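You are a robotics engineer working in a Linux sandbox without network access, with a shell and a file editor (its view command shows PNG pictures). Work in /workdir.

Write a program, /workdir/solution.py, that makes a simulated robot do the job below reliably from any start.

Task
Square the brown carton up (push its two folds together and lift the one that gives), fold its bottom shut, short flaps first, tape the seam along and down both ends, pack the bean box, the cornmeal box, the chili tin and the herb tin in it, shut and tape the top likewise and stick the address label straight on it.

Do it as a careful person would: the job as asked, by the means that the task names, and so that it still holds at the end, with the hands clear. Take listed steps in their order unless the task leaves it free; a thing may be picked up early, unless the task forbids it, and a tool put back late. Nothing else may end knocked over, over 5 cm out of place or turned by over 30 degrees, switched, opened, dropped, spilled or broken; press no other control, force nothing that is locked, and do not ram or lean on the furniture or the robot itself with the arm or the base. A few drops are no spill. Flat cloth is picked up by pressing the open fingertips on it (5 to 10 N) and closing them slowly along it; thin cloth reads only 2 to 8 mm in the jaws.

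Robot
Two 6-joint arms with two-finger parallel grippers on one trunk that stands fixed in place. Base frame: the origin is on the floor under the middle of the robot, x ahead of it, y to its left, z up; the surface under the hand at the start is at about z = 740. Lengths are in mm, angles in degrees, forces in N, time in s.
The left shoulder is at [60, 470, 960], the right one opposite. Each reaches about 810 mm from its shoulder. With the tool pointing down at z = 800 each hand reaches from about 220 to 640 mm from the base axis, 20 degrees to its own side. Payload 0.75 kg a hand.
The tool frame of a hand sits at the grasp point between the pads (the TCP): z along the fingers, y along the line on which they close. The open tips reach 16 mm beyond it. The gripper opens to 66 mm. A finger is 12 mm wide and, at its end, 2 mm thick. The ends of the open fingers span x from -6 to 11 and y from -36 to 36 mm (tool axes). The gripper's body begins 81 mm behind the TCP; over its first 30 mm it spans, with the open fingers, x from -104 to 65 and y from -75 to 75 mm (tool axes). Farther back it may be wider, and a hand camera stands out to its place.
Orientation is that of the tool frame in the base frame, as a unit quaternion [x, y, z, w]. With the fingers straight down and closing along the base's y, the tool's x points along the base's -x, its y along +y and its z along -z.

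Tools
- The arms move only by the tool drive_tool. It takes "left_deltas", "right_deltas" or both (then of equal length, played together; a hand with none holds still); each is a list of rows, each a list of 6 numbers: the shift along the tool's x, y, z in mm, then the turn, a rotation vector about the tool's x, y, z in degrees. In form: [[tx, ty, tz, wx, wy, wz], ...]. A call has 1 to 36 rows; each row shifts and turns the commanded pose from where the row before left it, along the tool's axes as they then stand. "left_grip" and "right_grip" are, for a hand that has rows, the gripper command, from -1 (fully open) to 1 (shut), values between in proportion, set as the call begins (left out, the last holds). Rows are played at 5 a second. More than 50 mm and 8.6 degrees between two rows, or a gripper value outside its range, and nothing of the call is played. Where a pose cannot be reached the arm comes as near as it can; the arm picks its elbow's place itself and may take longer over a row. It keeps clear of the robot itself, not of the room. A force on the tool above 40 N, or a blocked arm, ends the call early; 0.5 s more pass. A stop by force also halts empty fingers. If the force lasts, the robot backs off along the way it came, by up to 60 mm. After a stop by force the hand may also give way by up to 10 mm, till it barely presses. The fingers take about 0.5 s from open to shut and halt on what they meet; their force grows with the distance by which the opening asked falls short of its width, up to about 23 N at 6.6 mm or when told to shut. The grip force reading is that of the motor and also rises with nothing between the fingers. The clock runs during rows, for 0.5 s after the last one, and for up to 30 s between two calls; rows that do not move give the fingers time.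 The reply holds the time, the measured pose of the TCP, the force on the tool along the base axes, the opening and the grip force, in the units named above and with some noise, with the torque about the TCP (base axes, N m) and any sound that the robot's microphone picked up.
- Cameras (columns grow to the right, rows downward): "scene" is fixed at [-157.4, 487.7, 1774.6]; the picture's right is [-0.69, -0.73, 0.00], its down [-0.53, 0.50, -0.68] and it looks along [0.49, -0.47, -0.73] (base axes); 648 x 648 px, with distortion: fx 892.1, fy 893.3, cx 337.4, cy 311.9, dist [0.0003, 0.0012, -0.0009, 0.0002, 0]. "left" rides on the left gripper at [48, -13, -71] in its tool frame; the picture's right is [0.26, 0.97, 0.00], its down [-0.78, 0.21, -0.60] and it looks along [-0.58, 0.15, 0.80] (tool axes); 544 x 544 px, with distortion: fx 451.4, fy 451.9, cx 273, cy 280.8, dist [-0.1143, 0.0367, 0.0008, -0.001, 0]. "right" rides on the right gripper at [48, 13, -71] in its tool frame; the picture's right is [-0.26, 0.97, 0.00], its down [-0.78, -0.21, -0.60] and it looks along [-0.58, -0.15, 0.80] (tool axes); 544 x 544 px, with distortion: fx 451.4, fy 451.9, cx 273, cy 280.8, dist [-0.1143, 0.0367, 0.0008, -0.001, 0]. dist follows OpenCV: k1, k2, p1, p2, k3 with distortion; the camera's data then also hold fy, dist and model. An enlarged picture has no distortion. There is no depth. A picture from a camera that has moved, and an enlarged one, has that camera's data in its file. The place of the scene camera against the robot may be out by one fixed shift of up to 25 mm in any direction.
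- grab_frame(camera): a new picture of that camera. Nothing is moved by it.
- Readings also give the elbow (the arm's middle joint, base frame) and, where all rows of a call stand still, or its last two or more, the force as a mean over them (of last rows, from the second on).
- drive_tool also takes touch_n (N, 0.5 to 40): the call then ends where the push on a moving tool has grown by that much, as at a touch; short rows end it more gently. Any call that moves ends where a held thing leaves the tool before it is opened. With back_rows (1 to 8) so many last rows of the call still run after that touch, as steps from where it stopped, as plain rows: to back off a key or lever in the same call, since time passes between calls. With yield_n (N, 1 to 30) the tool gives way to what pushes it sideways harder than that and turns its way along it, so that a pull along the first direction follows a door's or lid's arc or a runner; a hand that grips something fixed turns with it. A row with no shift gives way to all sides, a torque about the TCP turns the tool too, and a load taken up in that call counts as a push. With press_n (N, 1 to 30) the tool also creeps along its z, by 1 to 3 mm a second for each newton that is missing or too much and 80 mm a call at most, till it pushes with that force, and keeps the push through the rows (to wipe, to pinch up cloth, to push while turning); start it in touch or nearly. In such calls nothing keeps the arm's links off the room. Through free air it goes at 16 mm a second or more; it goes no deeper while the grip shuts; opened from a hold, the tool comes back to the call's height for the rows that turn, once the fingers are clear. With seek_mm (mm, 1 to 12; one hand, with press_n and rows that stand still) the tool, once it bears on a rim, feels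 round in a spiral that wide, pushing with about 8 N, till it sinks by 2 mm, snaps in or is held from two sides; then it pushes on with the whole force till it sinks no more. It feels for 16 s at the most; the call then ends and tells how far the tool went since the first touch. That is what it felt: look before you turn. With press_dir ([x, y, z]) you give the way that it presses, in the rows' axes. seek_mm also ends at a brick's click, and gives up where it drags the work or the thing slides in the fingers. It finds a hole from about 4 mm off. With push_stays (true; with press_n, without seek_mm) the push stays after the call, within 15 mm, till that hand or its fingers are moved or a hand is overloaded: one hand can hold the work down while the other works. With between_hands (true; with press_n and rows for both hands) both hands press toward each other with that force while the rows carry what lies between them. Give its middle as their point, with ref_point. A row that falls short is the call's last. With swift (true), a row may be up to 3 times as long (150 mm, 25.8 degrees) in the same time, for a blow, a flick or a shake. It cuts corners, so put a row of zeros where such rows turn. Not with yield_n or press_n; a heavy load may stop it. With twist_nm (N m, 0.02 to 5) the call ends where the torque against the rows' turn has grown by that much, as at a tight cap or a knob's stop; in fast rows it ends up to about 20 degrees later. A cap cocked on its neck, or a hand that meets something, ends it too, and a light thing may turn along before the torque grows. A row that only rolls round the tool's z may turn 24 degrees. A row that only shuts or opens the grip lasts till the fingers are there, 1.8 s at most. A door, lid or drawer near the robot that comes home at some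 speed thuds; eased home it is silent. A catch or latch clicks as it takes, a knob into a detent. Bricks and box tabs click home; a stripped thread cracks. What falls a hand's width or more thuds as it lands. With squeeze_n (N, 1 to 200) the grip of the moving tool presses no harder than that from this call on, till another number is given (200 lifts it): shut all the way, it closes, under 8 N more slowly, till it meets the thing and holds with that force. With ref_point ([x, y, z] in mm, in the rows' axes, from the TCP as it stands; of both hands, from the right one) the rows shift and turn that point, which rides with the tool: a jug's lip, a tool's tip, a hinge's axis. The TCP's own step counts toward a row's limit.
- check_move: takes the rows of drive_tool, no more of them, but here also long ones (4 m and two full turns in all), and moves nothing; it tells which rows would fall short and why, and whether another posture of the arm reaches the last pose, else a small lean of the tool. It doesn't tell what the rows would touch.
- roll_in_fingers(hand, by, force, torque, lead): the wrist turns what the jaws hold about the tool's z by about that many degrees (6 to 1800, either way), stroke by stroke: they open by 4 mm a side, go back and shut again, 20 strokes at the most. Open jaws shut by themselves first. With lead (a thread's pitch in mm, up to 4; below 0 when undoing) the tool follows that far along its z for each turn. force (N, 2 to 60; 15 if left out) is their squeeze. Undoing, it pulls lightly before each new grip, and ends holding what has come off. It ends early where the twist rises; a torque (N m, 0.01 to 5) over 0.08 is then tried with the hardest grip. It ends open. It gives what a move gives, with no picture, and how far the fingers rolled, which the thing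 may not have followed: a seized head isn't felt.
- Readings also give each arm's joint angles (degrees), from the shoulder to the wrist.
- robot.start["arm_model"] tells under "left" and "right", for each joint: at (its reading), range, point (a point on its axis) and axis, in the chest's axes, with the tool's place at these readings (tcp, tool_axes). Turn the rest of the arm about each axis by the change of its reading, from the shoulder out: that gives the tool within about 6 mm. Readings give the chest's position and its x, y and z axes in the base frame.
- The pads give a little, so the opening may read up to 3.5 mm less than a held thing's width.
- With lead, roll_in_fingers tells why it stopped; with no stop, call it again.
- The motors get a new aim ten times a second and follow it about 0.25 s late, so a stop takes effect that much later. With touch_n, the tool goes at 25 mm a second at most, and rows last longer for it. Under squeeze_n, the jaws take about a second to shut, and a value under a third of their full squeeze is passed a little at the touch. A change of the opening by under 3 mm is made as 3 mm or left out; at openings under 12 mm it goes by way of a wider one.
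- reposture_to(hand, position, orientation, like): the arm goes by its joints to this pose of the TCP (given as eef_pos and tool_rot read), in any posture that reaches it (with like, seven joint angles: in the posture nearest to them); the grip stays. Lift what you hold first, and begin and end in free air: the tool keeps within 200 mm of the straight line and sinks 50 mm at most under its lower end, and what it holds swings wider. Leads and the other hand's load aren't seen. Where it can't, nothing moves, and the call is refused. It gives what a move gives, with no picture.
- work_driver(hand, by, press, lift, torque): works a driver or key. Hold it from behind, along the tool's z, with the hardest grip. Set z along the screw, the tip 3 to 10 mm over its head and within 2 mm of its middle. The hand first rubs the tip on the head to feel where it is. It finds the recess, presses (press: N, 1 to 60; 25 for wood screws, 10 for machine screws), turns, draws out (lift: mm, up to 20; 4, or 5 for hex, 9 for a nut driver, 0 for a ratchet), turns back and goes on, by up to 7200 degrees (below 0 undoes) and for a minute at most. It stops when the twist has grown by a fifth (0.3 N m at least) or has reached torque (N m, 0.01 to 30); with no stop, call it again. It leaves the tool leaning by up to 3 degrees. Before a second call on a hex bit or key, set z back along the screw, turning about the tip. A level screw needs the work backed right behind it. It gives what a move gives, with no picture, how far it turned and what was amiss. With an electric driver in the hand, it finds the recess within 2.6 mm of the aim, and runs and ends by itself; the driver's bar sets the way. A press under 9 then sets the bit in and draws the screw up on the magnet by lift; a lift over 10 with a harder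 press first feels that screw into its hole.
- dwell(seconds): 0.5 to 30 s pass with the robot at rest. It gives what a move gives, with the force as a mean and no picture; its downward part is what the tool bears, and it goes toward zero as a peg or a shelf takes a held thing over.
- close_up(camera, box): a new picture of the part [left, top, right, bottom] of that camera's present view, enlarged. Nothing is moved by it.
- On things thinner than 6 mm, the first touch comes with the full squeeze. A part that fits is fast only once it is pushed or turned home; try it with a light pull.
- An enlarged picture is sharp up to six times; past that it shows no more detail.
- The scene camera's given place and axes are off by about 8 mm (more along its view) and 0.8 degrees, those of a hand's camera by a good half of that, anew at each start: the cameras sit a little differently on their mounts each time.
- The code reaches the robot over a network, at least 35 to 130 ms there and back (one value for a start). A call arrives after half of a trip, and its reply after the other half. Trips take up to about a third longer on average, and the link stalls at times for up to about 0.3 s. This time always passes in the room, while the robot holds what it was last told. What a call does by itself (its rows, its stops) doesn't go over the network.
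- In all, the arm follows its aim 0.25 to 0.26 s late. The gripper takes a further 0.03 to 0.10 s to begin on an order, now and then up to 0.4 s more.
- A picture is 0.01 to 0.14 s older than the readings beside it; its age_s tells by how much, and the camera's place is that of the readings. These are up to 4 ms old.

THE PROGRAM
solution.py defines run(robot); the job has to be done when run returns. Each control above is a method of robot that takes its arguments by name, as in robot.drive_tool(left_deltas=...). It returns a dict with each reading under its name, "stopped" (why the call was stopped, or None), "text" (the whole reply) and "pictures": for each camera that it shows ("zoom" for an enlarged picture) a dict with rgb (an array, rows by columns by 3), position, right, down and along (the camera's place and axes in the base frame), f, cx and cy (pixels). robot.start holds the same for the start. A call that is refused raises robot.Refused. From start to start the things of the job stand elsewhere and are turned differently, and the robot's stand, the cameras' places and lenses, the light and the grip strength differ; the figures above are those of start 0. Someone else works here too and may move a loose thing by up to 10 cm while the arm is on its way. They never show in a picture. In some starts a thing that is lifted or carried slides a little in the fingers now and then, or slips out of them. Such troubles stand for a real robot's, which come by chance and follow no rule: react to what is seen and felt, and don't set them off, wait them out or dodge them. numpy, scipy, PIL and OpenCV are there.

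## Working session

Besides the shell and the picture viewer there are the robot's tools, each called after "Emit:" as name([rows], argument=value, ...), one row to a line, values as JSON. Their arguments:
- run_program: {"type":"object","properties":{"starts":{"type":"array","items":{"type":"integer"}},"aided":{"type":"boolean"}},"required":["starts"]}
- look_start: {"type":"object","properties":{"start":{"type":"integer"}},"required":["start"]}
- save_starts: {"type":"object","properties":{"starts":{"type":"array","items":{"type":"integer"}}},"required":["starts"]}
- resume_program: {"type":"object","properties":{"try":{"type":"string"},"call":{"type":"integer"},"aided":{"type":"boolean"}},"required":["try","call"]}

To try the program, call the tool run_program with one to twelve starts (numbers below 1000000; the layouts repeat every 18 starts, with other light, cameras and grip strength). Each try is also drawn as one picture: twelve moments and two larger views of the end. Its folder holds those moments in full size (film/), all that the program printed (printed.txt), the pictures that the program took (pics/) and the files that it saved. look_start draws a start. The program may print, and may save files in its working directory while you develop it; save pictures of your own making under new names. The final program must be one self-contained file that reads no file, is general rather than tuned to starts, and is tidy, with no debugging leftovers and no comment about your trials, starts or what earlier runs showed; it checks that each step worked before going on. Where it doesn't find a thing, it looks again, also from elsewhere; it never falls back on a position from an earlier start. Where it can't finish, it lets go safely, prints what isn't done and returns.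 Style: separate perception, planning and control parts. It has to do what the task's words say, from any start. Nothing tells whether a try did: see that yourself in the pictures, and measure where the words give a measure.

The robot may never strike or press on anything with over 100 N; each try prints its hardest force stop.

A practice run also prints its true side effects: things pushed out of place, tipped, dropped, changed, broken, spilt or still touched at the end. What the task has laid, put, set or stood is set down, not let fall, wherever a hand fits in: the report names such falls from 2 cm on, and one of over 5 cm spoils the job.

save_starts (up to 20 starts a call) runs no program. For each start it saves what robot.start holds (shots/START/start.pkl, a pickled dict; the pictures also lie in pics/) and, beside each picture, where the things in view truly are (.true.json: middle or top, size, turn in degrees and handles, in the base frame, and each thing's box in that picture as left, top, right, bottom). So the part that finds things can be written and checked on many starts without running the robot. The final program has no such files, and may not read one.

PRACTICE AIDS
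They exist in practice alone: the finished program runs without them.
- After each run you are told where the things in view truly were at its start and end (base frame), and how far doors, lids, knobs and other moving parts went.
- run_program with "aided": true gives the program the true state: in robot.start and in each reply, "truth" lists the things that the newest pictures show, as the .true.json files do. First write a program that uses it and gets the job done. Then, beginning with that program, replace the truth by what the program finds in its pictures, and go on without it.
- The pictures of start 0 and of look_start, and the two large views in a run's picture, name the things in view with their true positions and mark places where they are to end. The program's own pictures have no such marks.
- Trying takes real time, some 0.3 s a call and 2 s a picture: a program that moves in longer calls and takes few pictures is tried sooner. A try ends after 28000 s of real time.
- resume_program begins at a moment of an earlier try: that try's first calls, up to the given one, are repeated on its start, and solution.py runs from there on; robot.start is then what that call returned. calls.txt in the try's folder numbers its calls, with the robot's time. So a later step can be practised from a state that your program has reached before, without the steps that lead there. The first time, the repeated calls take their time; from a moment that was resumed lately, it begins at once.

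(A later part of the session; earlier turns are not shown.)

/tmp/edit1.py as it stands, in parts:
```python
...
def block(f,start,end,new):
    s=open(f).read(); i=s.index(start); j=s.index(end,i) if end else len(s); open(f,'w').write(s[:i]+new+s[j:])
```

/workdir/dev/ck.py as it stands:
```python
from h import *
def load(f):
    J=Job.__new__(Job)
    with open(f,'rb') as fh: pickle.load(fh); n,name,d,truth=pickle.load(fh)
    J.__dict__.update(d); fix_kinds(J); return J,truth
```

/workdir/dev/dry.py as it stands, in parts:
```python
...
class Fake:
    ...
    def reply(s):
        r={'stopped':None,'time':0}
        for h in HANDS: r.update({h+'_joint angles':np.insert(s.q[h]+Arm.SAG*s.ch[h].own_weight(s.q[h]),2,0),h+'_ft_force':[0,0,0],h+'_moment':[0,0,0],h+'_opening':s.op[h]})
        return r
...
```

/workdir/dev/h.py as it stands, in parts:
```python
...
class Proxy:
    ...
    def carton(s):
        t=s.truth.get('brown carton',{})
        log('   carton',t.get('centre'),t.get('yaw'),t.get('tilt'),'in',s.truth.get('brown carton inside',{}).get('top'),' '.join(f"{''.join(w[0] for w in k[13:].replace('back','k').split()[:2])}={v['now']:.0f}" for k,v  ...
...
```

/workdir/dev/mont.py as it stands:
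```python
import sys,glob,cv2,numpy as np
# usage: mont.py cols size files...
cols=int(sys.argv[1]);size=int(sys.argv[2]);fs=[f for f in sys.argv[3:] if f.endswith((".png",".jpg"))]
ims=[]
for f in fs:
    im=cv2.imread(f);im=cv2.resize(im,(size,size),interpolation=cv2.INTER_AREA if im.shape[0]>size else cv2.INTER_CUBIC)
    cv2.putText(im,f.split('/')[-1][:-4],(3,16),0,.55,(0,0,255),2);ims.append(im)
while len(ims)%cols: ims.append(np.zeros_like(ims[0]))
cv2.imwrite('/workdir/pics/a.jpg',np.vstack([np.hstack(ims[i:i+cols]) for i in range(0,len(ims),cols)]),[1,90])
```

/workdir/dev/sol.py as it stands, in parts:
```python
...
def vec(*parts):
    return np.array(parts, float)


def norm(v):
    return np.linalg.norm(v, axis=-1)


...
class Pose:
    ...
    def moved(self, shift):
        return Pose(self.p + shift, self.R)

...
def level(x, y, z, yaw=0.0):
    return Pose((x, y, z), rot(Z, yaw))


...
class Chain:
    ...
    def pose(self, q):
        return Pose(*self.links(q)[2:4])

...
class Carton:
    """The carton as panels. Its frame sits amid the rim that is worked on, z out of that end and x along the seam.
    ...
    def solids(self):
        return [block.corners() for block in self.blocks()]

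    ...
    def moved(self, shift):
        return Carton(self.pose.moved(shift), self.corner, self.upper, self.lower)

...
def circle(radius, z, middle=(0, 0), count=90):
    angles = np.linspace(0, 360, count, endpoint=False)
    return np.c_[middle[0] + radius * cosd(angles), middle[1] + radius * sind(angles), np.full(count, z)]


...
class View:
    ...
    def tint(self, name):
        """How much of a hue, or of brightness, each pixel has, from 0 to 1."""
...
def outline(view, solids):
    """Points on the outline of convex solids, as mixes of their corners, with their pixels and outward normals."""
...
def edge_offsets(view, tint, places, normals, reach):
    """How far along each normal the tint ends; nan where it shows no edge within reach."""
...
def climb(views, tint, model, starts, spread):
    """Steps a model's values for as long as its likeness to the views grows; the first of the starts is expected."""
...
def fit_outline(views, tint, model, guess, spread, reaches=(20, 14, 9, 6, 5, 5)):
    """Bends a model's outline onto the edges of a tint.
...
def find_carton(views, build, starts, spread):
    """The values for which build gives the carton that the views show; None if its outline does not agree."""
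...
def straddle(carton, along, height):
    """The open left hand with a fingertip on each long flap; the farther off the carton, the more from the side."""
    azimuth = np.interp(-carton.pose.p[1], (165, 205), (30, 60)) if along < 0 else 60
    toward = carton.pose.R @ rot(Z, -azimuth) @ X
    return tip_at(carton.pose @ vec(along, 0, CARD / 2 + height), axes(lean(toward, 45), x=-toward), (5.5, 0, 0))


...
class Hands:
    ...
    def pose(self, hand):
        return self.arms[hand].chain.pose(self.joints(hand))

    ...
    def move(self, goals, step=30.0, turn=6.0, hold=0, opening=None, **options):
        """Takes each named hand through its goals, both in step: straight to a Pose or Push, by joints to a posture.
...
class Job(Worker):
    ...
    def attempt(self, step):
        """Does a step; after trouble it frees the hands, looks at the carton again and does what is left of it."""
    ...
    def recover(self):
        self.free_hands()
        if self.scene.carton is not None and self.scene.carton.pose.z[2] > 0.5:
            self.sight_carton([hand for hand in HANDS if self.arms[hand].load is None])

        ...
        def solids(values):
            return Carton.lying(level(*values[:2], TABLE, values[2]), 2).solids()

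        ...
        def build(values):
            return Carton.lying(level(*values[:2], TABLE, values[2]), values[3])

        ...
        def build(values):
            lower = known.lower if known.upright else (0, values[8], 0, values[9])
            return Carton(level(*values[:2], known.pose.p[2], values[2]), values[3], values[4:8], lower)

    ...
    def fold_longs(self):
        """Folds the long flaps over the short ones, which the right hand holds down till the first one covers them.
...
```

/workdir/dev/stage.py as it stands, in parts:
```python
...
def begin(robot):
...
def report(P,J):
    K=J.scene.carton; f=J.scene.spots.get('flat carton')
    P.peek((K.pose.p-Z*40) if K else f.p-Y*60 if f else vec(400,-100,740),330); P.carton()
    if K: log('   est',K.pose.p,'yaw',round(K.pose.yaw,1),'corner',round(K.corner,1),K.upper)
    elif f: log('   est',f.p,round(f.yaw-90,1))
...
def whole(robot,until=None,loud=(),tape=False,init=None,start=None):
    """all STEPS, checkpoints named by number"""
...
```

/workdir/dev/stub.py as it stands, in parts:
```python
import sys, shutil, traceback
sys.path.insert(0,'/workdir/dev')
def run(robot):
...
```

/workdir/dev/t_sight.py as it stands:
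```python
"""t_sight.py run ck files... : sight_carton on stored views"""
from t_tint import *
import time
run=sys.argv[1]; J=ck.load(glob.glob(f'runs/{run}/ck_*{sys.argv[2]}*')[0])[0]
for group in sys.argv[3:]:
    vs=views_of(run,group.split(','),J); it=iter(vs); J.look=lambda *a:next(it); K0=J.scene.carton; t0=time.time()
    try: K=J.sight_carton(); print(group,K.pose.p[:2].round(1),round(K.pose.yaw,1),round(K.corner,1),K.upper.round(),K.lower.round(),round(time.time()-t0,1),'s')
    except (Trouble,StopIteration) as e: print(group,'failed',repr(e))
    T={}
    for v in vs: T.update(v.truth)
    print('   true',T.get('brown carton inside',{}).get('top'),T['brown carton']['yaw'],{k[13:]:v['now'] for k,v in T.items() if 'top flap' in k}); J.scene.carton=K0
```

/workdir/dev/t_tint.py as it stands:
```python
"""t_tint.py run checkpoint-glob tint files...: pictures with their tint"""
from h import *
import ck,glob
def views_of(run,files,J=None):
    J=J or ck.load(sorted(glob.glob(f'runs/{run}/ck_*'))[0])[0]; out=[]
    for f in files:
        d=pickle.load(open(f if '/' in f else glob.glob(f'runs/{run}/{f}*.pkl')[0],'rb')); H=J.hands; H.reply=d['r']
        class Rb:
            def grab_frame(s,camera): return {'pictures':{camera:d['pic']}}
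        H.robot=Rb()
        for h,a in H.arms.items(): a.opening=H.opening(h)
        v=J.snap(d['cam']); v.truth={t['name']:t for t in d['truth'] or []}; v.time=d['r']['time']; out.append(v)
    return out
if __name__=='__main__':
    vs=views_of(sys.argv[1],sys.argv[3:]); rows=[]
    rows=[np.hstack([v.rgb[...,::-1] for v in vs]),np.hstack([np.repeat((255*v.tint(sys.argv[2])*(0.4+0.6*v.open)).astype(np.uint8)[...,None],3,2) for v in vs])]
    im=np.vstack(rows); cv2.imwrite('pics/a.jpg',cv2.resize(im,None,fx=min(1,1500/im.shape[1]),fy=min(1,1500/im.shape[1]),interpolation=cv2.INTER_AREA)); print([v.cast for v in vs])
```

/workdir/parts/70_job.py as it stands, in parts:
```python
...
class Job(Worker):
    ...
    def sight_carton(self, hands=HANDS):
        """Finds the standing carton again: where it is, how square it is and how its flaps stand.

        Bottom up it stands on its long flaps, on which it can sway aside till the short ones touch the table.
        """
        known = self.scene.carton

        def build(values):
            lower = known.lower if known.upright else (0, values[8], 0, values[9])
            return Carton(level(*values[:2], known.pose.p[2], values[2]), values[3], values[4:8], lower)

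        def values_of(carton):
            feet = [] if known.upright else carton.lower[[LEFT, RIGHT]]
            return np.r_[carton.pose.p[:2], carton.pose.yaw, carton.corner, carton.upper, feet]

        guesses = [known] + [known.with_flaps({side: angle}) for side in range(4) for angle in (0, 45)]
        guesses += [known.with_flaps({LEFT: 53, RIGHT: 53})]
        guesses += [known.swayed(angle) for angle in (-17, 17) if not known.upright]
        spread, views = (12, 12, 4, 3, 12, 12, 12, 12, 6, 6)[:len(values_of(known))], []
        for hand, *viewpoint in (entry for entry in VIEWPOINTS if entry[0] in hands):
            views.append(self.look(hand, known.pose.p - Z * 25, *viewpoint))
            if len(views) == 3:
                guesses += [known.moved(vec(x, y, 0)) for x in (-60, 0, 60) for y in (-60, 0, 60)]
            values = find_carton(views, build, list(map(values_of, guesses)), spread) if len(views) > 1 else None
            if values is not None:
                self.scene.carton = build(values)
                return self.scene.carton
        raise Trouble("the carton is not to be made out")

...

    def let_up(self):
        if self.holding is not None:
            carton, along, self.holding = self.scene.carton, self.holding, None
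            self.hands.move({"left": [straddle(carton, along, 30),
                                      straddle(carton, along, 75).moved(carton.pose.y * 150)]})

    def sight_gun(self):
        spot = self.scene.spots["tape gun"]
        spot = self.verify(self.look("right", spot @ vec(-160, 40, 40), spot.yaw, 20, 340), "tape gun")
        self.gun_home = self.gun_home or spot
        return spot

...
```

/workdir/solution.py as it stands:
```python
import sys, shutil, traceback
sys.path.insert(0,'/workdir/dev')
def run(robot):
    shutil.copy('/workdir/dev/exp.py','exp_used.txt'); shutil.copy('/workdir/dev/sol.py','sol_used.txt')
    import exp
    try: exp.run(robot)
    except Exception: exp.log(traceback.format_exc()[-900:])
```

View /workdir/pics/a.jpg

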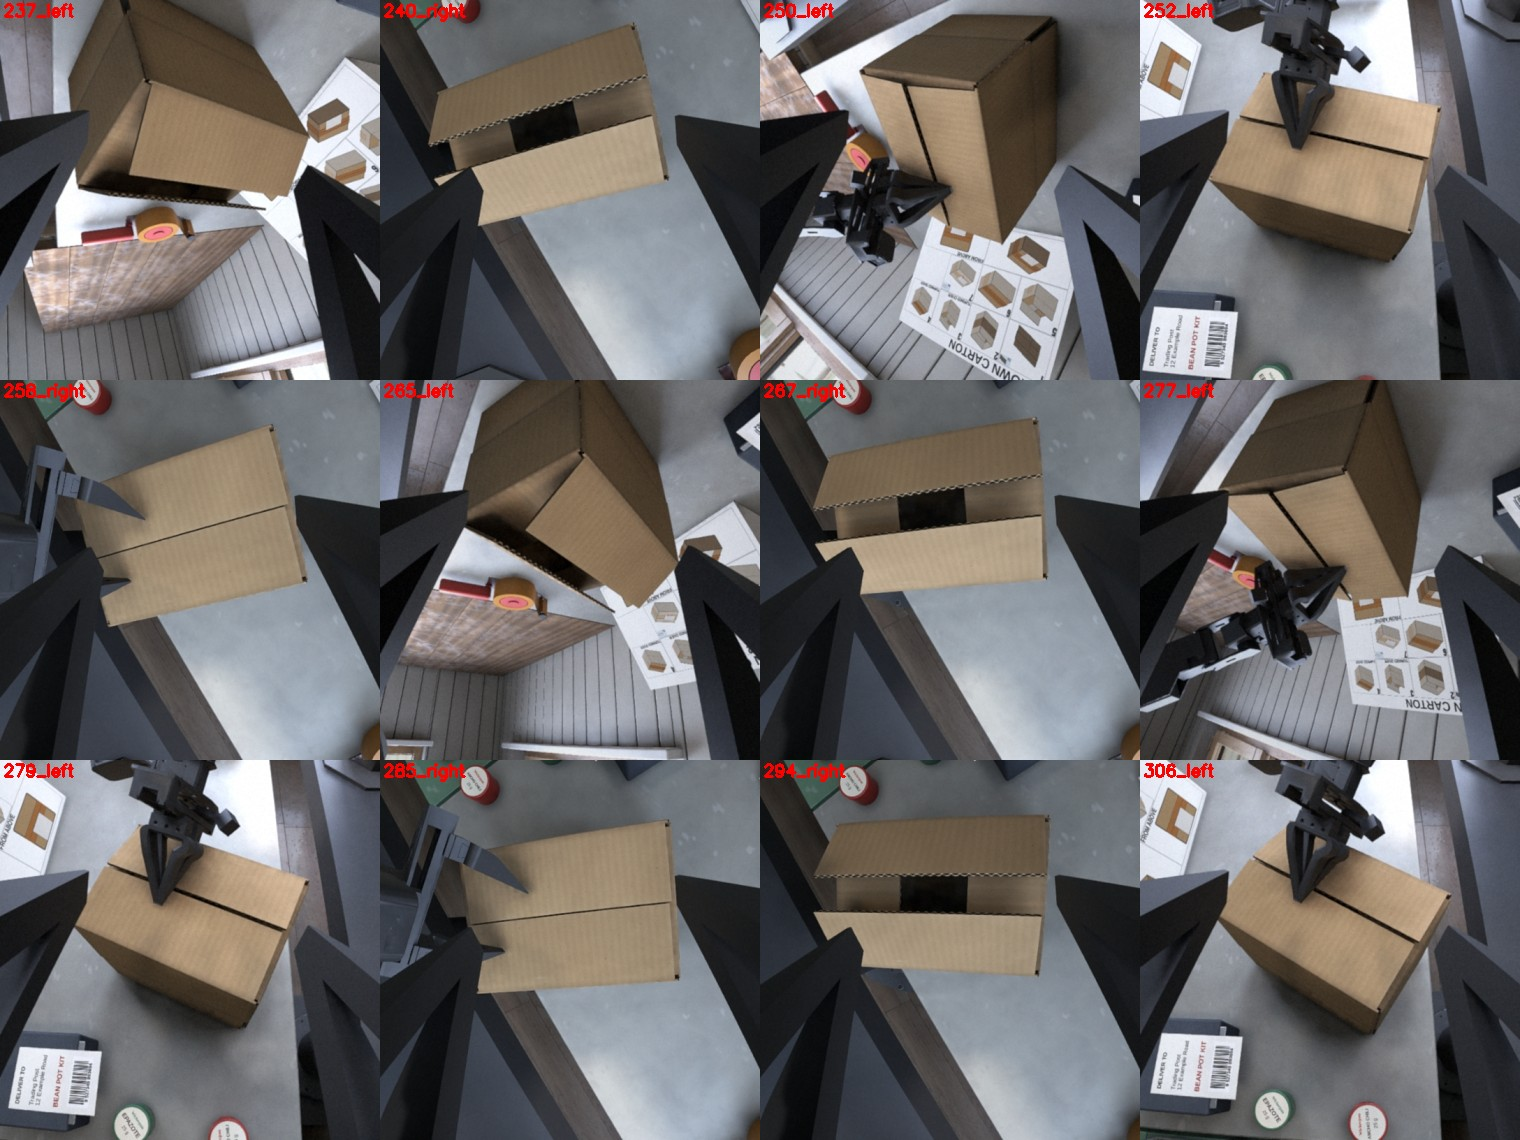

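```bash
cd /workdir; cat > /tmp/e6.py <<'E'
import sys; sys.path.insert(0,'/workdir/dev'); from ed import *
f='parts/70_job.py'
sub(f,'(0, values[8], 0, values[9])','(0, values[8], 0, -values[8])')
sub(f,'''            feet = [] if known.upright else carton.lower[[LEFT, RIGHT]]
            return np.r_[carton.pose.p[:2], carton.pose.yaw, carton.corner, carton.upper, feet]''',
'''            sway = [] if known.upright else carton.lower[LEFT]
            return np.r_[carton.pose.p[:2], carton.pose.yaw, carton.corner, carton.upper, sway]''')
sub(f,'12, 12, 6, 6)[','12, 12, 6)[')
block(f,'    def let_up','    def sight_gun','''    def let_up(self):
        """The left hand leaves the flaps: up from them as they spring back, or aside from under the gun."""
        if self.holding is not None:
            carton, along, self.holding = self.scene.carton, self.holding, None
            rise = 70 if self.arms["right"].load is None else 30
            self.hands.move({"left": [straddle(carton, along, rise),
                                      straddle(carton, along, 75).moved(carton.pose.y * 150)]})

''')
E
./py /tmp/e6.py; ./build; sed -n 14,17p dev/tp.py | cut -c1-420; sed -n 28,33p dev/tp.py | cut -c1-300; ./py dev/t_sight.py 117_start106 04fold v046,v047 v048,v049;  ls runs/114_start77/ | grep -v "^v.*jpg" | tr '\n' ' ' | cut -c1-2500; grep -n "kt=" runs/114_start77/log.txt | cut -c1-140 | tail -5
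```

```text
    H=J.hands; t=P.truth['red tape gun']; T=H.pose('right'); v,G,tcp=gun_fit(P,J); K=J.scene.carton
    c=vec(*P.truth['brown carton inside']['top']); g=level(c[0],c[1],K.pose.p[2],wrap(P.truth['brown carton']['yaw']-K.pose.yaw,180)+K.pose.yaw).inv()@G
    log(f'  {tag} slant {v[0]:.0f} rock {v[1]:.0f} tcp',tcp.round().astype(int),'roller',g.p.round().astype(int),'tilt %.0f yaw %.0f'%(np.degrees(g.z[2]),np.degrees(g.z[0])),'e',(T.p-H.arms['right'].aim.p).round().astype(int),'Mz %.2f'%(vec(*H.reply['right_moment'])@T.z),'F',H.force('right').round().astype(int),H.opening('right'),*H.sounds.split(),c[:2].astype(int)); H.sounds=''
def wound(K,place,Hd,wind,force):
        k=0 if face==TOP else 1; out=['R' if H.heard('rip') else '']
        try:
            for n,(p,(r,ah)) in enumerate(zip(places,_roll(s,carton,face,places,force,*a))):
                out.append(f"{p[k]:.0f}{'R' if H.heard('rip') else ''}"+(f"({ah:.0f})" if n%4==0 else '')); H.sounds=H.sounds.replace('rip','')
                if n in(1,8,25) or (every and face==TOP and n%2): see(f'at {p[k]:.0f}',p[0])
                yield r,ah
v046,v047 [ 383.4 -153. ] -5.1 89.2 [74. -1. -0.  0.] [ 0. -0.  0.  0.] 0.3 s
   true [387.0, -154.0, 911.0] 175.0 {'left top flap': 0.0, 'front top flap': 0.7, 'right top flap': 0.0}
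v048,v049 [ 382.7 -154. ] -4.3 89.0 [79. -1. 30. -0.] [ 0. -0.  0.  0.] 0.4 s
   true [387.0, -154.0, 911.0] 176.0 {'right top flap': 0.0, 'front top flap': 0.9}
calls.txt ck_0066_01make_room.pkl ck_0133_02square.pkl ck_0197_03stand.pkl ck_0211_04fold_shorts.pkl ck_0231_05fold_longs.pkl ck_0257_06tape.pkl exp_used.txt film film.png log.txt pics printed.txt replies.pkl sol_used.txt solution.py v001_left.pkl v002_left.pkl v003_left.pkl v004_left.pkl v005_left.pkl v006_left.pkl v007_left.pkl v008_left.pkl v009_left.pkl v010_left.pkl v011_left.pkl v012_left.pkl v013_left.pkl v014_left.pkl v015_left.pkl v016_right.pkl v017_right.pkl v018_right.pkl v019_right.pkl v020_right.pkl v021_right.pkl v022_right.pkl v023_right.pkl v024_right.pkl v025_right.pkl v026_right.pkl v027_right.pkl v028_right.pkl v029_right.pkl v031_left.pkl v032_left.pkl v033_left.pkl v034_right.pkl v035_left.pkl v037_right.pkl v038_right.pkl v039_right.pkl v040_right.pkl v041_right.pkl v042_right.pkl v043_right.pkl v044_right.pkl v045_right.pkl v046_left.pkl v048_left.pkl v049_right.pkl v051_left.pkl v052_right.pkl v053_left.pkl v054_right.pkl v056_left.pkl v057_left.pkl v058_right.pkl v059_right.pkl v061_right.pkl v066_right.pkl v069_right.pkl v073_left.pkl v074_right.pkl v075_left.pkl v076_right.pkl v077_right.pkl v078_right.pkl v079_left.pkl v080_right.pkl v081_right.pkl v082_right.pkl v083_left.pkl v084_right.pkl v087_right.pkl v090_right.pkl v094_left.pkl v095_right.pkl v096_left.pkl v097_right.pkl v098_right.pkl v099_right.pkl v100_left.pkl v101_right.pkl v102_right.pkl v103_right.pkl v104_left.pkl v105_right.pkl v108_right.pkl v111_right.pkl v115_left.pkl v116_right.pkl v117_left.pkl v118_right.pkl v119_right.pkl v120_right.pkl v121_left.pkl v122_right.pkl v123_right.pkl v124_right.pkl v125_left.pkl v126_right.pkl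 v128_left.pkl v129_right.pkl v130_left.pkl v131_right.pkl v132_right.pkl v133_right.pkl v134_left.pkl v135_right.pkl v136_right.pkl v137_right.pkl v138_left.pkl v139_right.pkl v141_left.pkl v142_right.pkl v143_left.pkl v144_right.pkl v145_right.pkl v146_right.pkl v147_left.pkl v148_right.pkl v149_right.pkl v150_right.pkl v151_left.pkl v152_right.pkl v154_left.pkl v155_right.pkl v156_left.pkl v157_right.pkl v158_right.pkl v159_right.pkl v160_left.pkl v161_right.pkl v162_right.pkl v163_right.pkl v164_left.pkl v165_right.pkl v167_left.pkl v168_right.pkl v169_left.pkl v170_right.pkl v171_right.pkl v172_right.pkl v173_left.pkl v174_right.pkl v175_right.pkl v176_right.pkl v177_left.pkl v178_right.pkl v180_left.pkl v181_right.pkl v182_left.pkl v183_right.pkl v184_right.pkl v185_right.pkl v186_left.pkl v187_right.pkl v188_right.pkl v189_right.p
194:   carton [390.0, -99.0, 866.0] 177.0 90 in [386.0, -176.0, 911.0] kb=90 kt=8 kw=92 fb=90 ft=-6 lb=90 lt=-0 lw=88 rb=90 rt=0 rw=88
208:   carton [390.0, -99.0, 866.0] 177.0 90 in [386.0, -176.0, 911.0] kb=90 kt=8 kw=92 fb=90 ft=-6 lb=90 lt=-0 lw=88 rb=90 rt=0 rw=88
222:   carton [390.0, -99.0, 866.0] 177.0 90 in [386.0, -176.0, 911.0] kb=90 kt=8 kw=92 fb=90 ft=-6 lb=90 lt=-0 lw=88 rb=90 rt=0 rw=88
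247:   carton [389.0, -114.0, 863.0] 177.0 90 in [385.0, -191.0, 908.0] kb=90 kt=20 kw=92 fb=90 ft=-17 lb=90 lt=-0 lw=88 rb=90 rt=0 rw=88
250:   carton [389.0, -114.0, 863.0] 177.0 90 in [385.0, -191.0, 908.0] kb=90 kt=20 kw=92 fb=90 ft=-17 lb=90 lt=-0 lw=88 rb=90 rt=0 rw=88
```

```bash
cd /workdir; ./py - <<'E'
import re
s=open('dev/tp.py').read()
s=s.replace("*H.sounds.split(),c[:2].astype(int)); H.sounds=''","c[:2].astype(int))").replace("; H.sounds=H.sounds.replace('rip','')","")
open('dev/tp.py','w').write(s)
E
grep -c sounds dev/tp.py; ./py dev/t_sight.py 114_start77 06tape v073,v074 v115,v116 v128,v129,v131 v180,v181,v183 | cut -c1-200; ./py dev/t_sight.py 117_start106 05fold v048,v049 | cut -c1-200; grep -h "^   fit" runs/11[245]_*/log.txt | awk -F'[][]' '{n=split($2,a," "); if(n>=8) print $5}' | sort -n | head -30 | tr '\n' ' '; grep -h "^   fit" runs/11[245]_*/log.txt | awk -F'[][]' '{n=split($2,a," "); if(n>=8) print $5}' | wc -l
```

```text
0
v073,v074 [ 381.5 -163.6] -3.8 87.8 [90. 88. 87. 87.] [ 0. -5.  0.  5.] 0.3 s
   true [387.0, -164.0, 911.0] 176.0 {'front top flap': -6.3, 'right top flap': 0.0}
v115,v116 [ 380.  -174.9] -2.9 88.1 [90. 84. 88. 89.] [ 0. -5.  0.  5.] 0.3 s
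   true [386.0, -176.0, 911.0] 177.0 {'front top flap': -6.4, 'right top flap': 0.0}
v128,v129,v131 [ 379.6 -174.8] -2.9 88.5 [90. 86. 88. 89.] [ 0. -5.  0.  5.] 0.3 s
   true [386.0, -176.0, 911.0] 177.0 {'front top flap': -6.4, 'right top flap': 0.0}
v180,v181,v183 [ 379.5 -174.8] -2.9 88.6 [90. 85. 87. 89.] [ 0. -5.  0.  5.] 0.3 s
   true [386.0, -176.0, 911.0] 177.0 {'front top flap': -6.4, 'right top flap': 0.0}
v048,v049 [ 382.6 -154. ] -4.3 89.0 [78. -1. 86. -0.] [ 0. -0.  0.  0.] 0.3 s
   true [387.0, -154.0, 911.0] 176.0 {'right top flap': 0.0, 'front top flap': 0.9}
 0.64  0.66  0.67  0.68  0.68  0.69  0.69  0.69  0.69  0.69  0.7  0.7  0.7  0.7  0.71  0.72  0.72  0.72  0.73  0.73  0.73  0.73  0.73  0.73  0.74  0.74  0.74  0.74  0.74  0.74 197
```

```bash
cd /workdir; cat > dev/t_agree.py <<'E'
from t_tint import *
import re
rng=np.random.default_rng(1); good=[]; bad=[]
for run in sorted(glob.glob('runs/115_*'))+['runs/117_start106']:
    run=run[5:]
    for name in ('06tape','13tape'):
        f=glob.glob(f'runs/{run}/ck_*{name}*')
        if not f: continue
        J=ck.load(f[0])[0]; t=J.hands.reply['time']; K=J.scene.carton
        fs=[p for p in sorted(glob.glob(f'runs/{run}/v*_right.pkl')) if t-22<pickle.load(open(p,'rb'))['r']['time']<=t][-2:]
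        vs=views_of(run,fs,J)
        def model(v): return Carton(level(*v[:2],K.pose.p[2],v[2]),v[3],v[4:8],K.lower if K.upright else (0,0,0,0)).solids()
        v0=np.r_[K.pose.p[:2],K.pose.yaw,K.corner,K.upper]; sp=vec(12,12,4,3,12,12,12,12)
        r=sol.fit_outline.__wrapped__(vs,'brown',model,v0,sp) if hasattr(sol.fit_outline,'__wrapped__') else sol.fit_outline(vs,'brown',model,v0,sp); good.append(round(r[2],2))
        for k in range(14):
            v=v0.copy(); v[:3]+=rng.normal(size=3)*(25,25,12); q=sol.fit_outline(vs,'brown',model,v,sp); e=norm(q[0][:2]-r[0][:2])+2*abs(q[0][2]-r[0][2])
            if e>10: bad.append((round(q[2],2),round(e)))
print(sorted(good)); print(len(bad),sorted(bad)[-14:])
E
./py dev/t_agree.py | sed 's/np.float64//g'
```

```text
[(0.71), (0.74), (0.76), (0.78), (0.81), (0.81), (0.82), (0.88), (0.89), (0.89), (0.9), (0.91), (0.94)]
92 [((0.44), 32), ((0.46), 16), ((0.46), 36), ((0.46), 38), ((0.46), 40), ((0.48), 29), ((0.49), 38), ((0.51), 13), ((0.51), 39), ((0.52), 27), ((0.53), 21), ((0.54), 15), ((0.55), 21), ((0.56), 16)]
```

```bash
cd /workdir; cat > dev/exp.py <<'E'
from stage import *
def run(robot):
    P,J,first=begin(robot); P.quiet=True
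    for k in range(3):
        J.fold_longs(); report(P,J)
        if k<2: J.recover(); report(P,J)
    J.attempt(J.tape); report(P,J)
E
grep -n "dwell" runs/117_start106/calls.txt | tr '\n' ';'
```

```text
66:66 137.1 s dwell;95:95 183.2 s dwell;137:137 272.5 s dwell;144:144 281.7 s dwell;158:158 311.1 s dwell;162:162 333.6 s dwell;171:171 363.7 s dwell;178:178 374.7 s dwell;190:190 419.3 s dwell;204:204 446.4 s dwell;
```

Emit:
resume_program(try="117_start106", call=178, aided=true)

```text
start 106: the program ran to its end; ended at 734 s after 194 calls; force stops 0; side effects: none; picture: runs/118_start106/film.png
truly, at the start (base frame, mm): bean box middle [332.0, -22.0, 760.0], turned 0.0 degrees; brown carton inside top [377.0, -208.0, 818.0], turned -90.0 degrees; cornmeal box middle [482.0, -36.0, 760.0], turned -82.0 degrees; chili tin middle [333.0, 154.0, 760.0], turned -84.0 degrees; herb tin middle [457.0, 143.0, 760.0], turned 130.0 degrees; address label middle [552.0, 93.0, 815.0], turned -90.0 degrees; brown carton left wall middle [422.0, -172.0, 748.0], turned to 2.0 degrees (shut 90.0, open 0.0); brown carton left top flap middle [507.0, -172.0, 748.0], turned to 0.0 degrees (shut 90.0, open 0.0); brown carton front top flap middle [511.0, -208.0, 742.0], turned to 0.0 degrees (shut 90.0, open 0.0); brown carton left bottom flap middle [337.0, -172.0, 748.0], turned to 0.0 degrees (shut 90.0, open 0.0); brown carton front bottom flap middle [333.0, -208.0, 742.0], turned to 0.0 degrees (shut 90.0, open 0.0); brown carton back wall middle [422.0, -357.0, 751.0], turned to 178.0 degrees (shut 90.0, open 0.0); brown carton back top flap middle [511.0, -357.0, 751.0], turned to 0.0 degrees (shut 90.0, open 0.0); brown carton back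 bottom flap middle [333.0, -357.0, 751.0], turned to 0.0 degrees (shut 90.0, open 0.0); brown carton right wall middle [422.0, -393.0, 744.0], turned to 2.0 degrees (shut 90.0, open 0.0); brown carton right top flap middle [507.0, -393.0, 744.0], turned to -0.0 degrees (shut 90.0, open 0.0)
truly, at the end (base frame, mm): brown carton middle [388.0, -69.0, 866.0], turned 176.0 degrees; bean box middle [584.0, 219.0, 760.0], turned 0.0 degrees; brown carton inside top [382.0, -146.0, 911.0], turned 176.0 degrees; cornmeal box middle [573.0, 330.0, 760.0], turned -90.0 degrees; chili tin middle [333.0, 154.0, 760.0], turned -84.0 degrees; herb tin middle [457.0, 143.0, 760.0], turned 130.0 degrees; address label middle [552.0, 93.0, 815.0], turned -90.0 degrees; brown carton right bottom flap middle [306.0, -142.0, 913.0], turned to 90.2 degrees (shut 90.0, open 0.0); brown carton right wall middle [268.0, -138.0, 866.0], turned to 87.5 degrees (shut 90.0, open 0.0); brown carton back bottom flap middle [373.0, -184.0, 917.0], turned to 90.3 degrees (shut 90.0, open 0.0); brown carton back wall middle [371.0, -222.0, 866.0], turned to 92.5 degrees (shut 90.0, open 0.0); brown carton front bottom flap middle [385.0, -108.0, 917.0], turned to 90.3 degrees (shut 90.0, open 0.0); brown carton right top flap middle [268.0, -138.0, 782.0], turned to 0.0 degrees (shut 90.0, open 0.0); brown carton left bottom flap middle [453.0, -150.0, 913.0], turned to 90.2 degrees (shut 90.0, open 0.0); brown carton back top flap middle [371.0, -222.0, 778.0], turned to -0.0 degrees (shut 90.0, open 0.0); brown carton front top flap middle [388.0, -71.0, 778.0], turned to 2.0 degrees (shut 90.0, open 0.0)
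truly, parts that move: brown carton left wall turns from 90 (shut) to 0 (open) degrees: 2 at the start, 2 to 135 on the way, 87.5 at the end; brown carton left top flap turns from 90 (shut) to 0 (open) degrees: 0 at the start, 0 to 0 on the way, 0 at the end; brown carton front top flap turns from 90 (shut) to 0 (open) degrees: 0 at the start, -3.4 to 7.6 on the way, 2 at the end; brown carton left bottom flap turns from 90 (shut) to 0 (open) degrees: 0 at the start, 0 to 140.3 on the way, 90.2 at the end; brown carton front bottom flap turns from 90 (shut) to 0 (open) degrees: 0 at the start, 0 to 90.4 on the way, 90.3 at the end; brown carton back wall turns from 90 (shut) to 0 (open) degrees: 178 at the start, 45 to 178 on the way, 92.5 at the end; brown carton back top flap turns from 90 (shut) to 0 (open) degrees: 0 at the start, -0.7 to 4.5 on the way, -0 at the end; brown carton back bottom flap turns from 90 (shut) to 0 (open) degrees: 0 at the start, -0.9 to 90.4 on the way, 90.3 at the end
```

```bash
cd /workdir; cut -c1-170 runs/118_start106/log.txt | head -40; ./build; cp dev/sol.py solution.py; cat > dev/exp.py <<'E'
from stage import *
def run(robot): whole(robot,tape=False)
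E
```

```text
resumed (np.float64(0.0), '/workdir/runs/117_start106/ck_0178_05fold_longs.pkl')
   fit [ 386.  -152.4   -4.7   87.6   87.2   69.7   87.8   82.4    1.3] +- [ 0.6  0.6  0.4  0.5 11.9  4.9 12.   3.3  0.7] 0.85
   fit [ 385.9 -151.4   -4.6   87.9   90.    87.3   89.5   86.1   -3.3] +- [ 0.5  0.4  0.4  0.5 12.   3.3 12.   2.9  1.2] 0.67
   carton [396.0, -76.0, 866.0] 175.0 90 in [390.0, -153.0, 911.0] kb=90 kt=2 kw=92 fb=90 ft=2 lb=90 lt=0 lw=88 rb=90 rt=0 rw=88
   est [ 385.9 -151.4  916.5] yaw -4.6 corner 87.9 [90.  87.3 89.5 86.1]
   fit [ 384.9 -149.7   -5.    87.8   88.7   51.4   90.2   52.8    2.1] +- [ 0.6  0.3  0.3  0.6 11.7  0.9  4.5  0.6  0.6] 0.84
   carton [396.0, -74.0, 866.0] 175.0 90 in [389.0, -151.0, 911.0] kb=53 kt=1 kw=92 fb=53 ft=2 lb=89 lt=0 lw=88 rb=89 rt=0 rw=88
   est [ 384.9 -149.7  916.5] yaw -5.0 corner 87.8 [88.7 51.4 90.2 52.8]
   fit [ 384.8 -150.2   -4.6   87.6   87.2   85.8   88.    82.8    1. ] +- [ 0.6  0.6  0.4  0.5 11.8  2.8 12.   2.3  0.7] 0.86
   fit [ 384.4 -149.7   -4.5   88.    90.    87.1   89.8   86.4   -3. ] +- [ 0.5  0.4  0.4  0.5 12.   3.3 12.   3.   1.2] 0.66
   carton [395.0, -74.0, 866.0] 175.0 90 in [388.0, -151.0, 911.0] kb=90 kt=2 kw=93 fb=90 ft=1 lb=90 lt=0 lw=87 rb=90 rt=0 rw=87
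   est [ 384.4 -149.7  916.5] yaw -4.5 corner 88.0 [90.  87.1 89.8 86.4]
   fit [ 382.4 -147.5   -5.1   87.6   87.9   51.7   91.4   52.8    2.1] +- [ 0.5  0.3  0.3  0.6 11.4  0.9  4.8  0.7  0.6] 0.86
   carton [394.0, -72.0, 866.0] 175.0 90 in [387.0, -149.0, 911.0] kb=53 kt=1 kw=93 fb=53 ft=1 lb=89 lt=0 lw=87 rb=89 rt=0 rw=87
   est [ 382.4 -147.5  916.5] yaw -5.1 corner 87.6 [87.9 51.7 91.4 52.8]
   fit [ 381.9 -149.2   -4.6   87.7   87.1   86.7   87.7   83.3    0.5] +- [ 0.6  0.6  0.4  0.5 11.8  2.6 12.   2.4  0.7] 0.85
   fit [ 380.5 -149.4   -4.5   88.7   89.9   85.3   89.1   86.7   -3.5] +- [ 0.5  0.4  0.4  0.5 12.   2.5 11.7  2.4  1.1] 0.75
   carton [392.0, -74.0, 866.0] 175.0 90 in [385.0, -150.0, 911.0] kb=90 kt=2 kw=92 fb=90 ft=1 lb=90 lt=0 lw=88 rb=90 rt=0 rw=88
   est [ 380.5 -149.4  916.5] yaw -4.5 corner 88.7 [89.9 85.3 89.1 86.7]
   fit [ 377.7 -144.6   -4.    88.3   89.9   83.7   44.1   88.7    2. ] +- [ 0.5  0.5  0.4  0.6 12.   4.3  3.3  4.5  0.7] 0.74
   fit [-0.5  0.2  1.5] +- [0.7 0.5 1.3] 0.71
   fit [-1.5  2.4  0.1] +- [0.9 0.9 1.2] 0.58
   fit [2.4 0.5 0.7] +- [0.9 1.3 1.4] 0.65
   fit [3.3 2.9 0.9] +- [0.9 0.7 1.6] 0.71
   carton [388.0, -69.0, 866.0] 176.0 90 in [382.0, -146.0, 911.0] kb=90 kt=-0 kw=92 fb=90 ft=2 lb=90 lt=0 lw=88 rb=90 rt=0 rw=88
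   est [ 377.7 -144.6  916.5] yaw -4.0 corner 88.3 [89.9 83.7 44.1 88.7]
```

```bash
cd /workdir; cat > dev/t_edges.py <<'E'
from t_tint import *
run=sys.argv[1]; J=ck.load(glob.glob(f'runs/{run}/ck_*{sys.argv[2]}*')[0])[0]; K=J.scene.carton
if not K.upright: K=Carton(K.pose,K.corner,K.upper,(0,0,0,0))
vs=views_of(run,sys.argv[3:],J); top=[];bot=[]
for v in vs:
    mix,pl,nm=outline(v,K.solids()); o=edge_offsets(v,'brown',pl,nm,5); im=np.ascontiguousarray(v.rgb[...,::-1]); t=np.repeat((255*v.tint('brown')*(0.4+0.6*v.open)).astype(np.uint8)[...,None],3,2).copy()
    for p,x in zip(pl,o):
        for i in(im,t): cv2.circle(i,p.astype(int).tolist(),2,(0,255,0) if abs(x)<4 else (0,0,255),-1)
    top.append(im); bot.append(t)
cv2.imwrite('pics/a.jpg',np.vstack([np.hstack(top),np.hstack(bot)]))
E
./py dev/t_edges.py 117_start106 06tape v053 v054
```

```text
(no output)
```

View /workdir/pics/a.jpg

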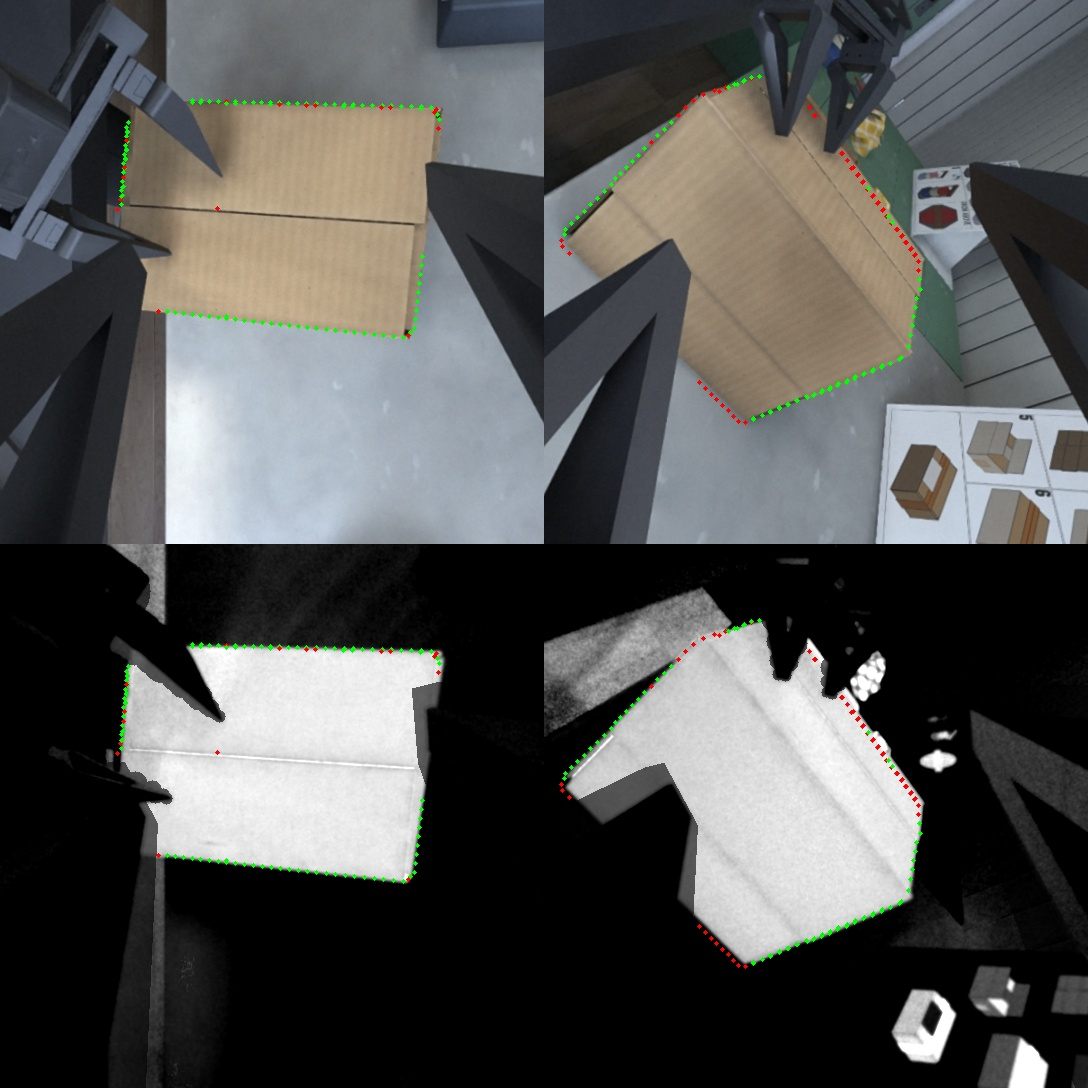

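```bash
cd /workdir; cat > dev/t_agree.py <<'E'
from t_tint import *
import h as _h
rng=np.random.default_rng(1); G={0:[],3:[]}; B={0:[],3:[]}; E={0:[],3:[]}
for run in sorted(glob.glob('runs/115_*')+glob.glob('runs/114_*'))+['runs/117_start106']:
    run=run[5:]; times={p:pickle.load(open(p,'rb'))['r']['time'] for p in sorted(glob.glob(f'runs/{run}/v*t.pkl'))}; err={0:[],3:[]}
    for name in ('04fold','05fold','06tape','08spread','09pack','11unspread','12fold','13tape'):
        f=glob.glob(f'runs/{run}/ck_*{name}*')
        if not f: continue
        J=ck.load(f[0])[0]; t=J.hands.reply['time']; K=J.scene.carton
        vs=views_of(run,[p for p in times if times[p]<=t][-2:],J); T={}
        for v in vs: T.update(v.truth)
        for sz in G:
            def model(v): return Carton(level(*v[:2],K.pose.p[2]+v[9],v[2]),v[3],v[4:8],K.lower if K.upright else (0,v[8],0,-v[8])).solids()
            v0=np.r_[K.pose.p[:2],K.pose.yaw,K.corner,K.upper,0,0]; sp=vec(12,12,4,3,12,12,12,12,6,sz or 1e-3)
            r=sol.fit_outline(vs,'brown',model,v0,sp); G[sz].append(r[2])
            if 'brown carton inside' in T: err[sz].append(r[0][:2]-T['brown carton inside']['top'][:2])
            for k in range(3):
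                v=v0.copy(); v[:3]+=np.random.default_rng(len(G[sz])*5+k).normal(size=3)*(25,25,12); q=sol.fit_outline(vs,'brown',model,v,sp); e=norm(q[0][:2]-r[0][:2])+2*abs(q[0][2]-r[0][2])
                if e>14: B[sz].append(q[2])
    for sz in G: E[sz]+=list(err[sz]-np.mean(err[sz],0))
for sz in G: print(sz,'good',np.sort(G[sz])[:8].round(2),np.median(G[sz]).round(2),'bad',len(B[sz]),np.sort(B[sz])[-6:].round(2),'sd',np.std(E[sz],0).round(2))
E
time ./py dev/t_agree.py
```

```text
0 good [0.7 0.8 0.8 0.8 0.8 0.8 0.8 0.8] 0.83 bad 166 [0.5 0.5 0.5 0.5 0.5 0.6] sd [2.7 0.8]
3 good [0.8 0.8 0.8 0.8 0.8 0.8 0.8 0.8] 0.84 bad 163 [0.5 0.5 0.5 0.5 0.5 0.6] sd [2.7 0.7]
numpy/_core/fromnumeric.py:3860: RuntimeWarning: Mean of empty slice.
  return _methods._mean(a, axis=axis, dtype=dtype,
numpy/_core/_methods.py:144: RuntimeWarning: invalid value encountered in scalar divide
  ret = ret.dtype.type(ret / rcount)

real	0m58.219s
user	0m57.326s
sys	0m1.057s
```

```bash
cd /workdir; cat > /tmp/e7.py <<'E'
import sys; sys.path.insert(0,'/workdir/dev'); from ed import *
block('parts/45_finding.py','def find_carton','def align','''def find_carton(views, build, starts, spread):
    """The values for which build gives the carton that the views show; None if its outline does not agree.

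    The fit allows for a small error in the cameras' height.
    """
    def model(values):
        return build(values).solids()

    def raised(values):
        return build(values[:-1]).moved(Z * values[-1]).solids()

    rough = climb(views, "brown", model, starts, spread)
    values, _, agreeing = fit_outline(views, "brown", raised, [*rough, 0], [*spread, 3])
    return values[:-1] if agreeing > 0.6 else None


''')
E
./py /tmp/e7.py; ./build; ./py dev/t_sight.py 114_start77 06tape v073,v074 v115,v116 | cut -c1-200; ./py dev/t_sight.py 117_start106 05fold v048,v049 | cut -c1-200; cp dev/sol.py solution.py; awk 'length>120' solution.py; ./py /tmp/unused.py; ./py dev/mont.py 3 500 runs/116_start10[02347]/film/11_*.png
```

```text
v073,v074 [ 381.5 -163.7] -3.8 87.8 [90. 90. 89. 91.] [ 0. -6.  0.  6.] 0.3 s
   true [387.0, -164.0, 911.0] 176.0 {'front top flap': -6.3, 'right top flap': 0.0}
v115,v116 [ 380.1 -175.1] -2.9 87.6 [90. 90. 89. 91.] [ 0. -6.  0.  6.] 0.3 s
   true [386.0, -176.0, 911.0] 177.0 {'front top flap': -6.4, 'right top flap': 0.0}
v048,v049 [ 382.9 -154.2] -4.3 88.6 [80. -1. 86.  0.] [ 0.  0.  0. -0.] 0.3 s
   true [387.0, -154.0, 911.0] 176.0 {'right top flap': 0.0, 'front top flap': 0.9}
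once: ['__matmul__']
attrs never read set()
func unused run
```

```bash
cd /workdir; cat > ends <<'E'
#!/bin/bash
# ends RUN : the last picture of the labelled carton by the right hand, for each start
F=(); for d in runs/$1_start*; do F+=($(ls $d/pics/*_right.png | sort -t/ -k4,4n | tail -2 | head -1)); done
./py dev/mont.py 3 440 "${F[@]}"; echo "${F[@]}"
E
chmod +x ends; ./ends 116
```

```text
runs/116_start100/pics/674_right.png runs/116_start102/pics/765_right.png runs/116_start103/pics/676_right.png runs/116_start104/pics/762_right.png runs/116_start106/pics/316_right.png runs/116_start107/pics/743_right.png
```

View /workdir/pics/a.jpg

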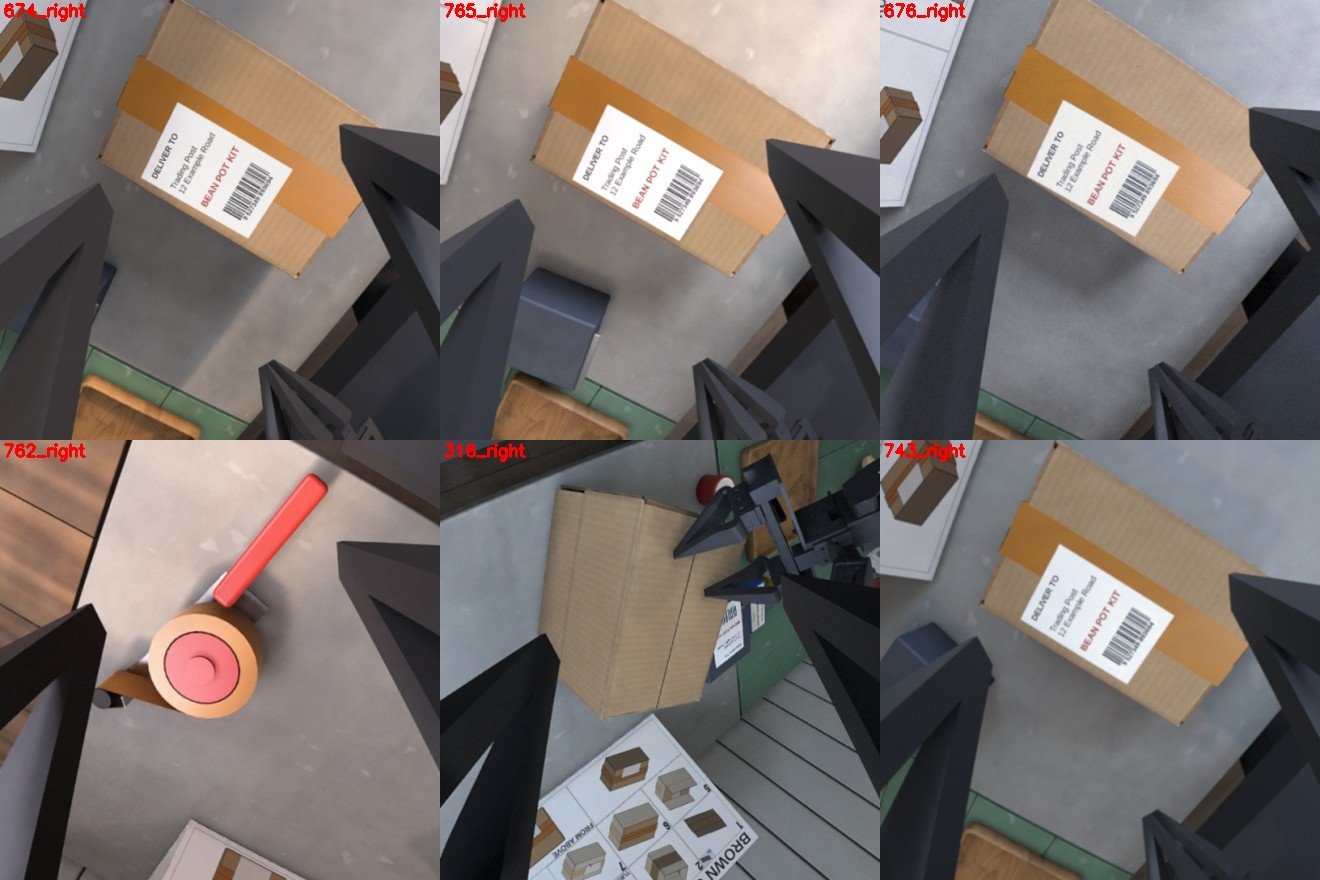

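```bash
cd /workdir; P=runs/116_start104/pics; ./py dev/mont.py 5 300 $(ls $P/*.png | sort -t/ -k4,4n | tail -20); sed -n '520,716p' runs/116_start104/calls.txt | awk '{printf "%s%s", ($4=="drive_tool"?"d":($4=="grab_frame"?" G"$1"@"$2" ":" "$4" ")), ""}'
```

```text
d G521@1097.5 d G523@1099.2 d G525@1100.2 ddddd dwell dd G534@1134.9 d G536@1139.0 dddd G541@1152.4 d G543@1156.1 d G545@1159.2 dddddddddddddddddddddddddddddddddddddddddddddddddddddddddddddddddddddd reposture_to ddddddddddddddddddddddddd reposture_to ddddddddddd G654@1302.5 d G656@1309.0 d G658@1310.1 d G660@1312.2 d G662@1316.6 dd G665@1323.1 dddddddddd G676@1346.7 ddddddddddddddd G692@1390.0 d G694@1394.3 d G696@1398.1 d G698@1410.5 d G700@1423.3 d G702@1427.2 d G704@1432.4 ddddddddd G714@1465.9 dd
```

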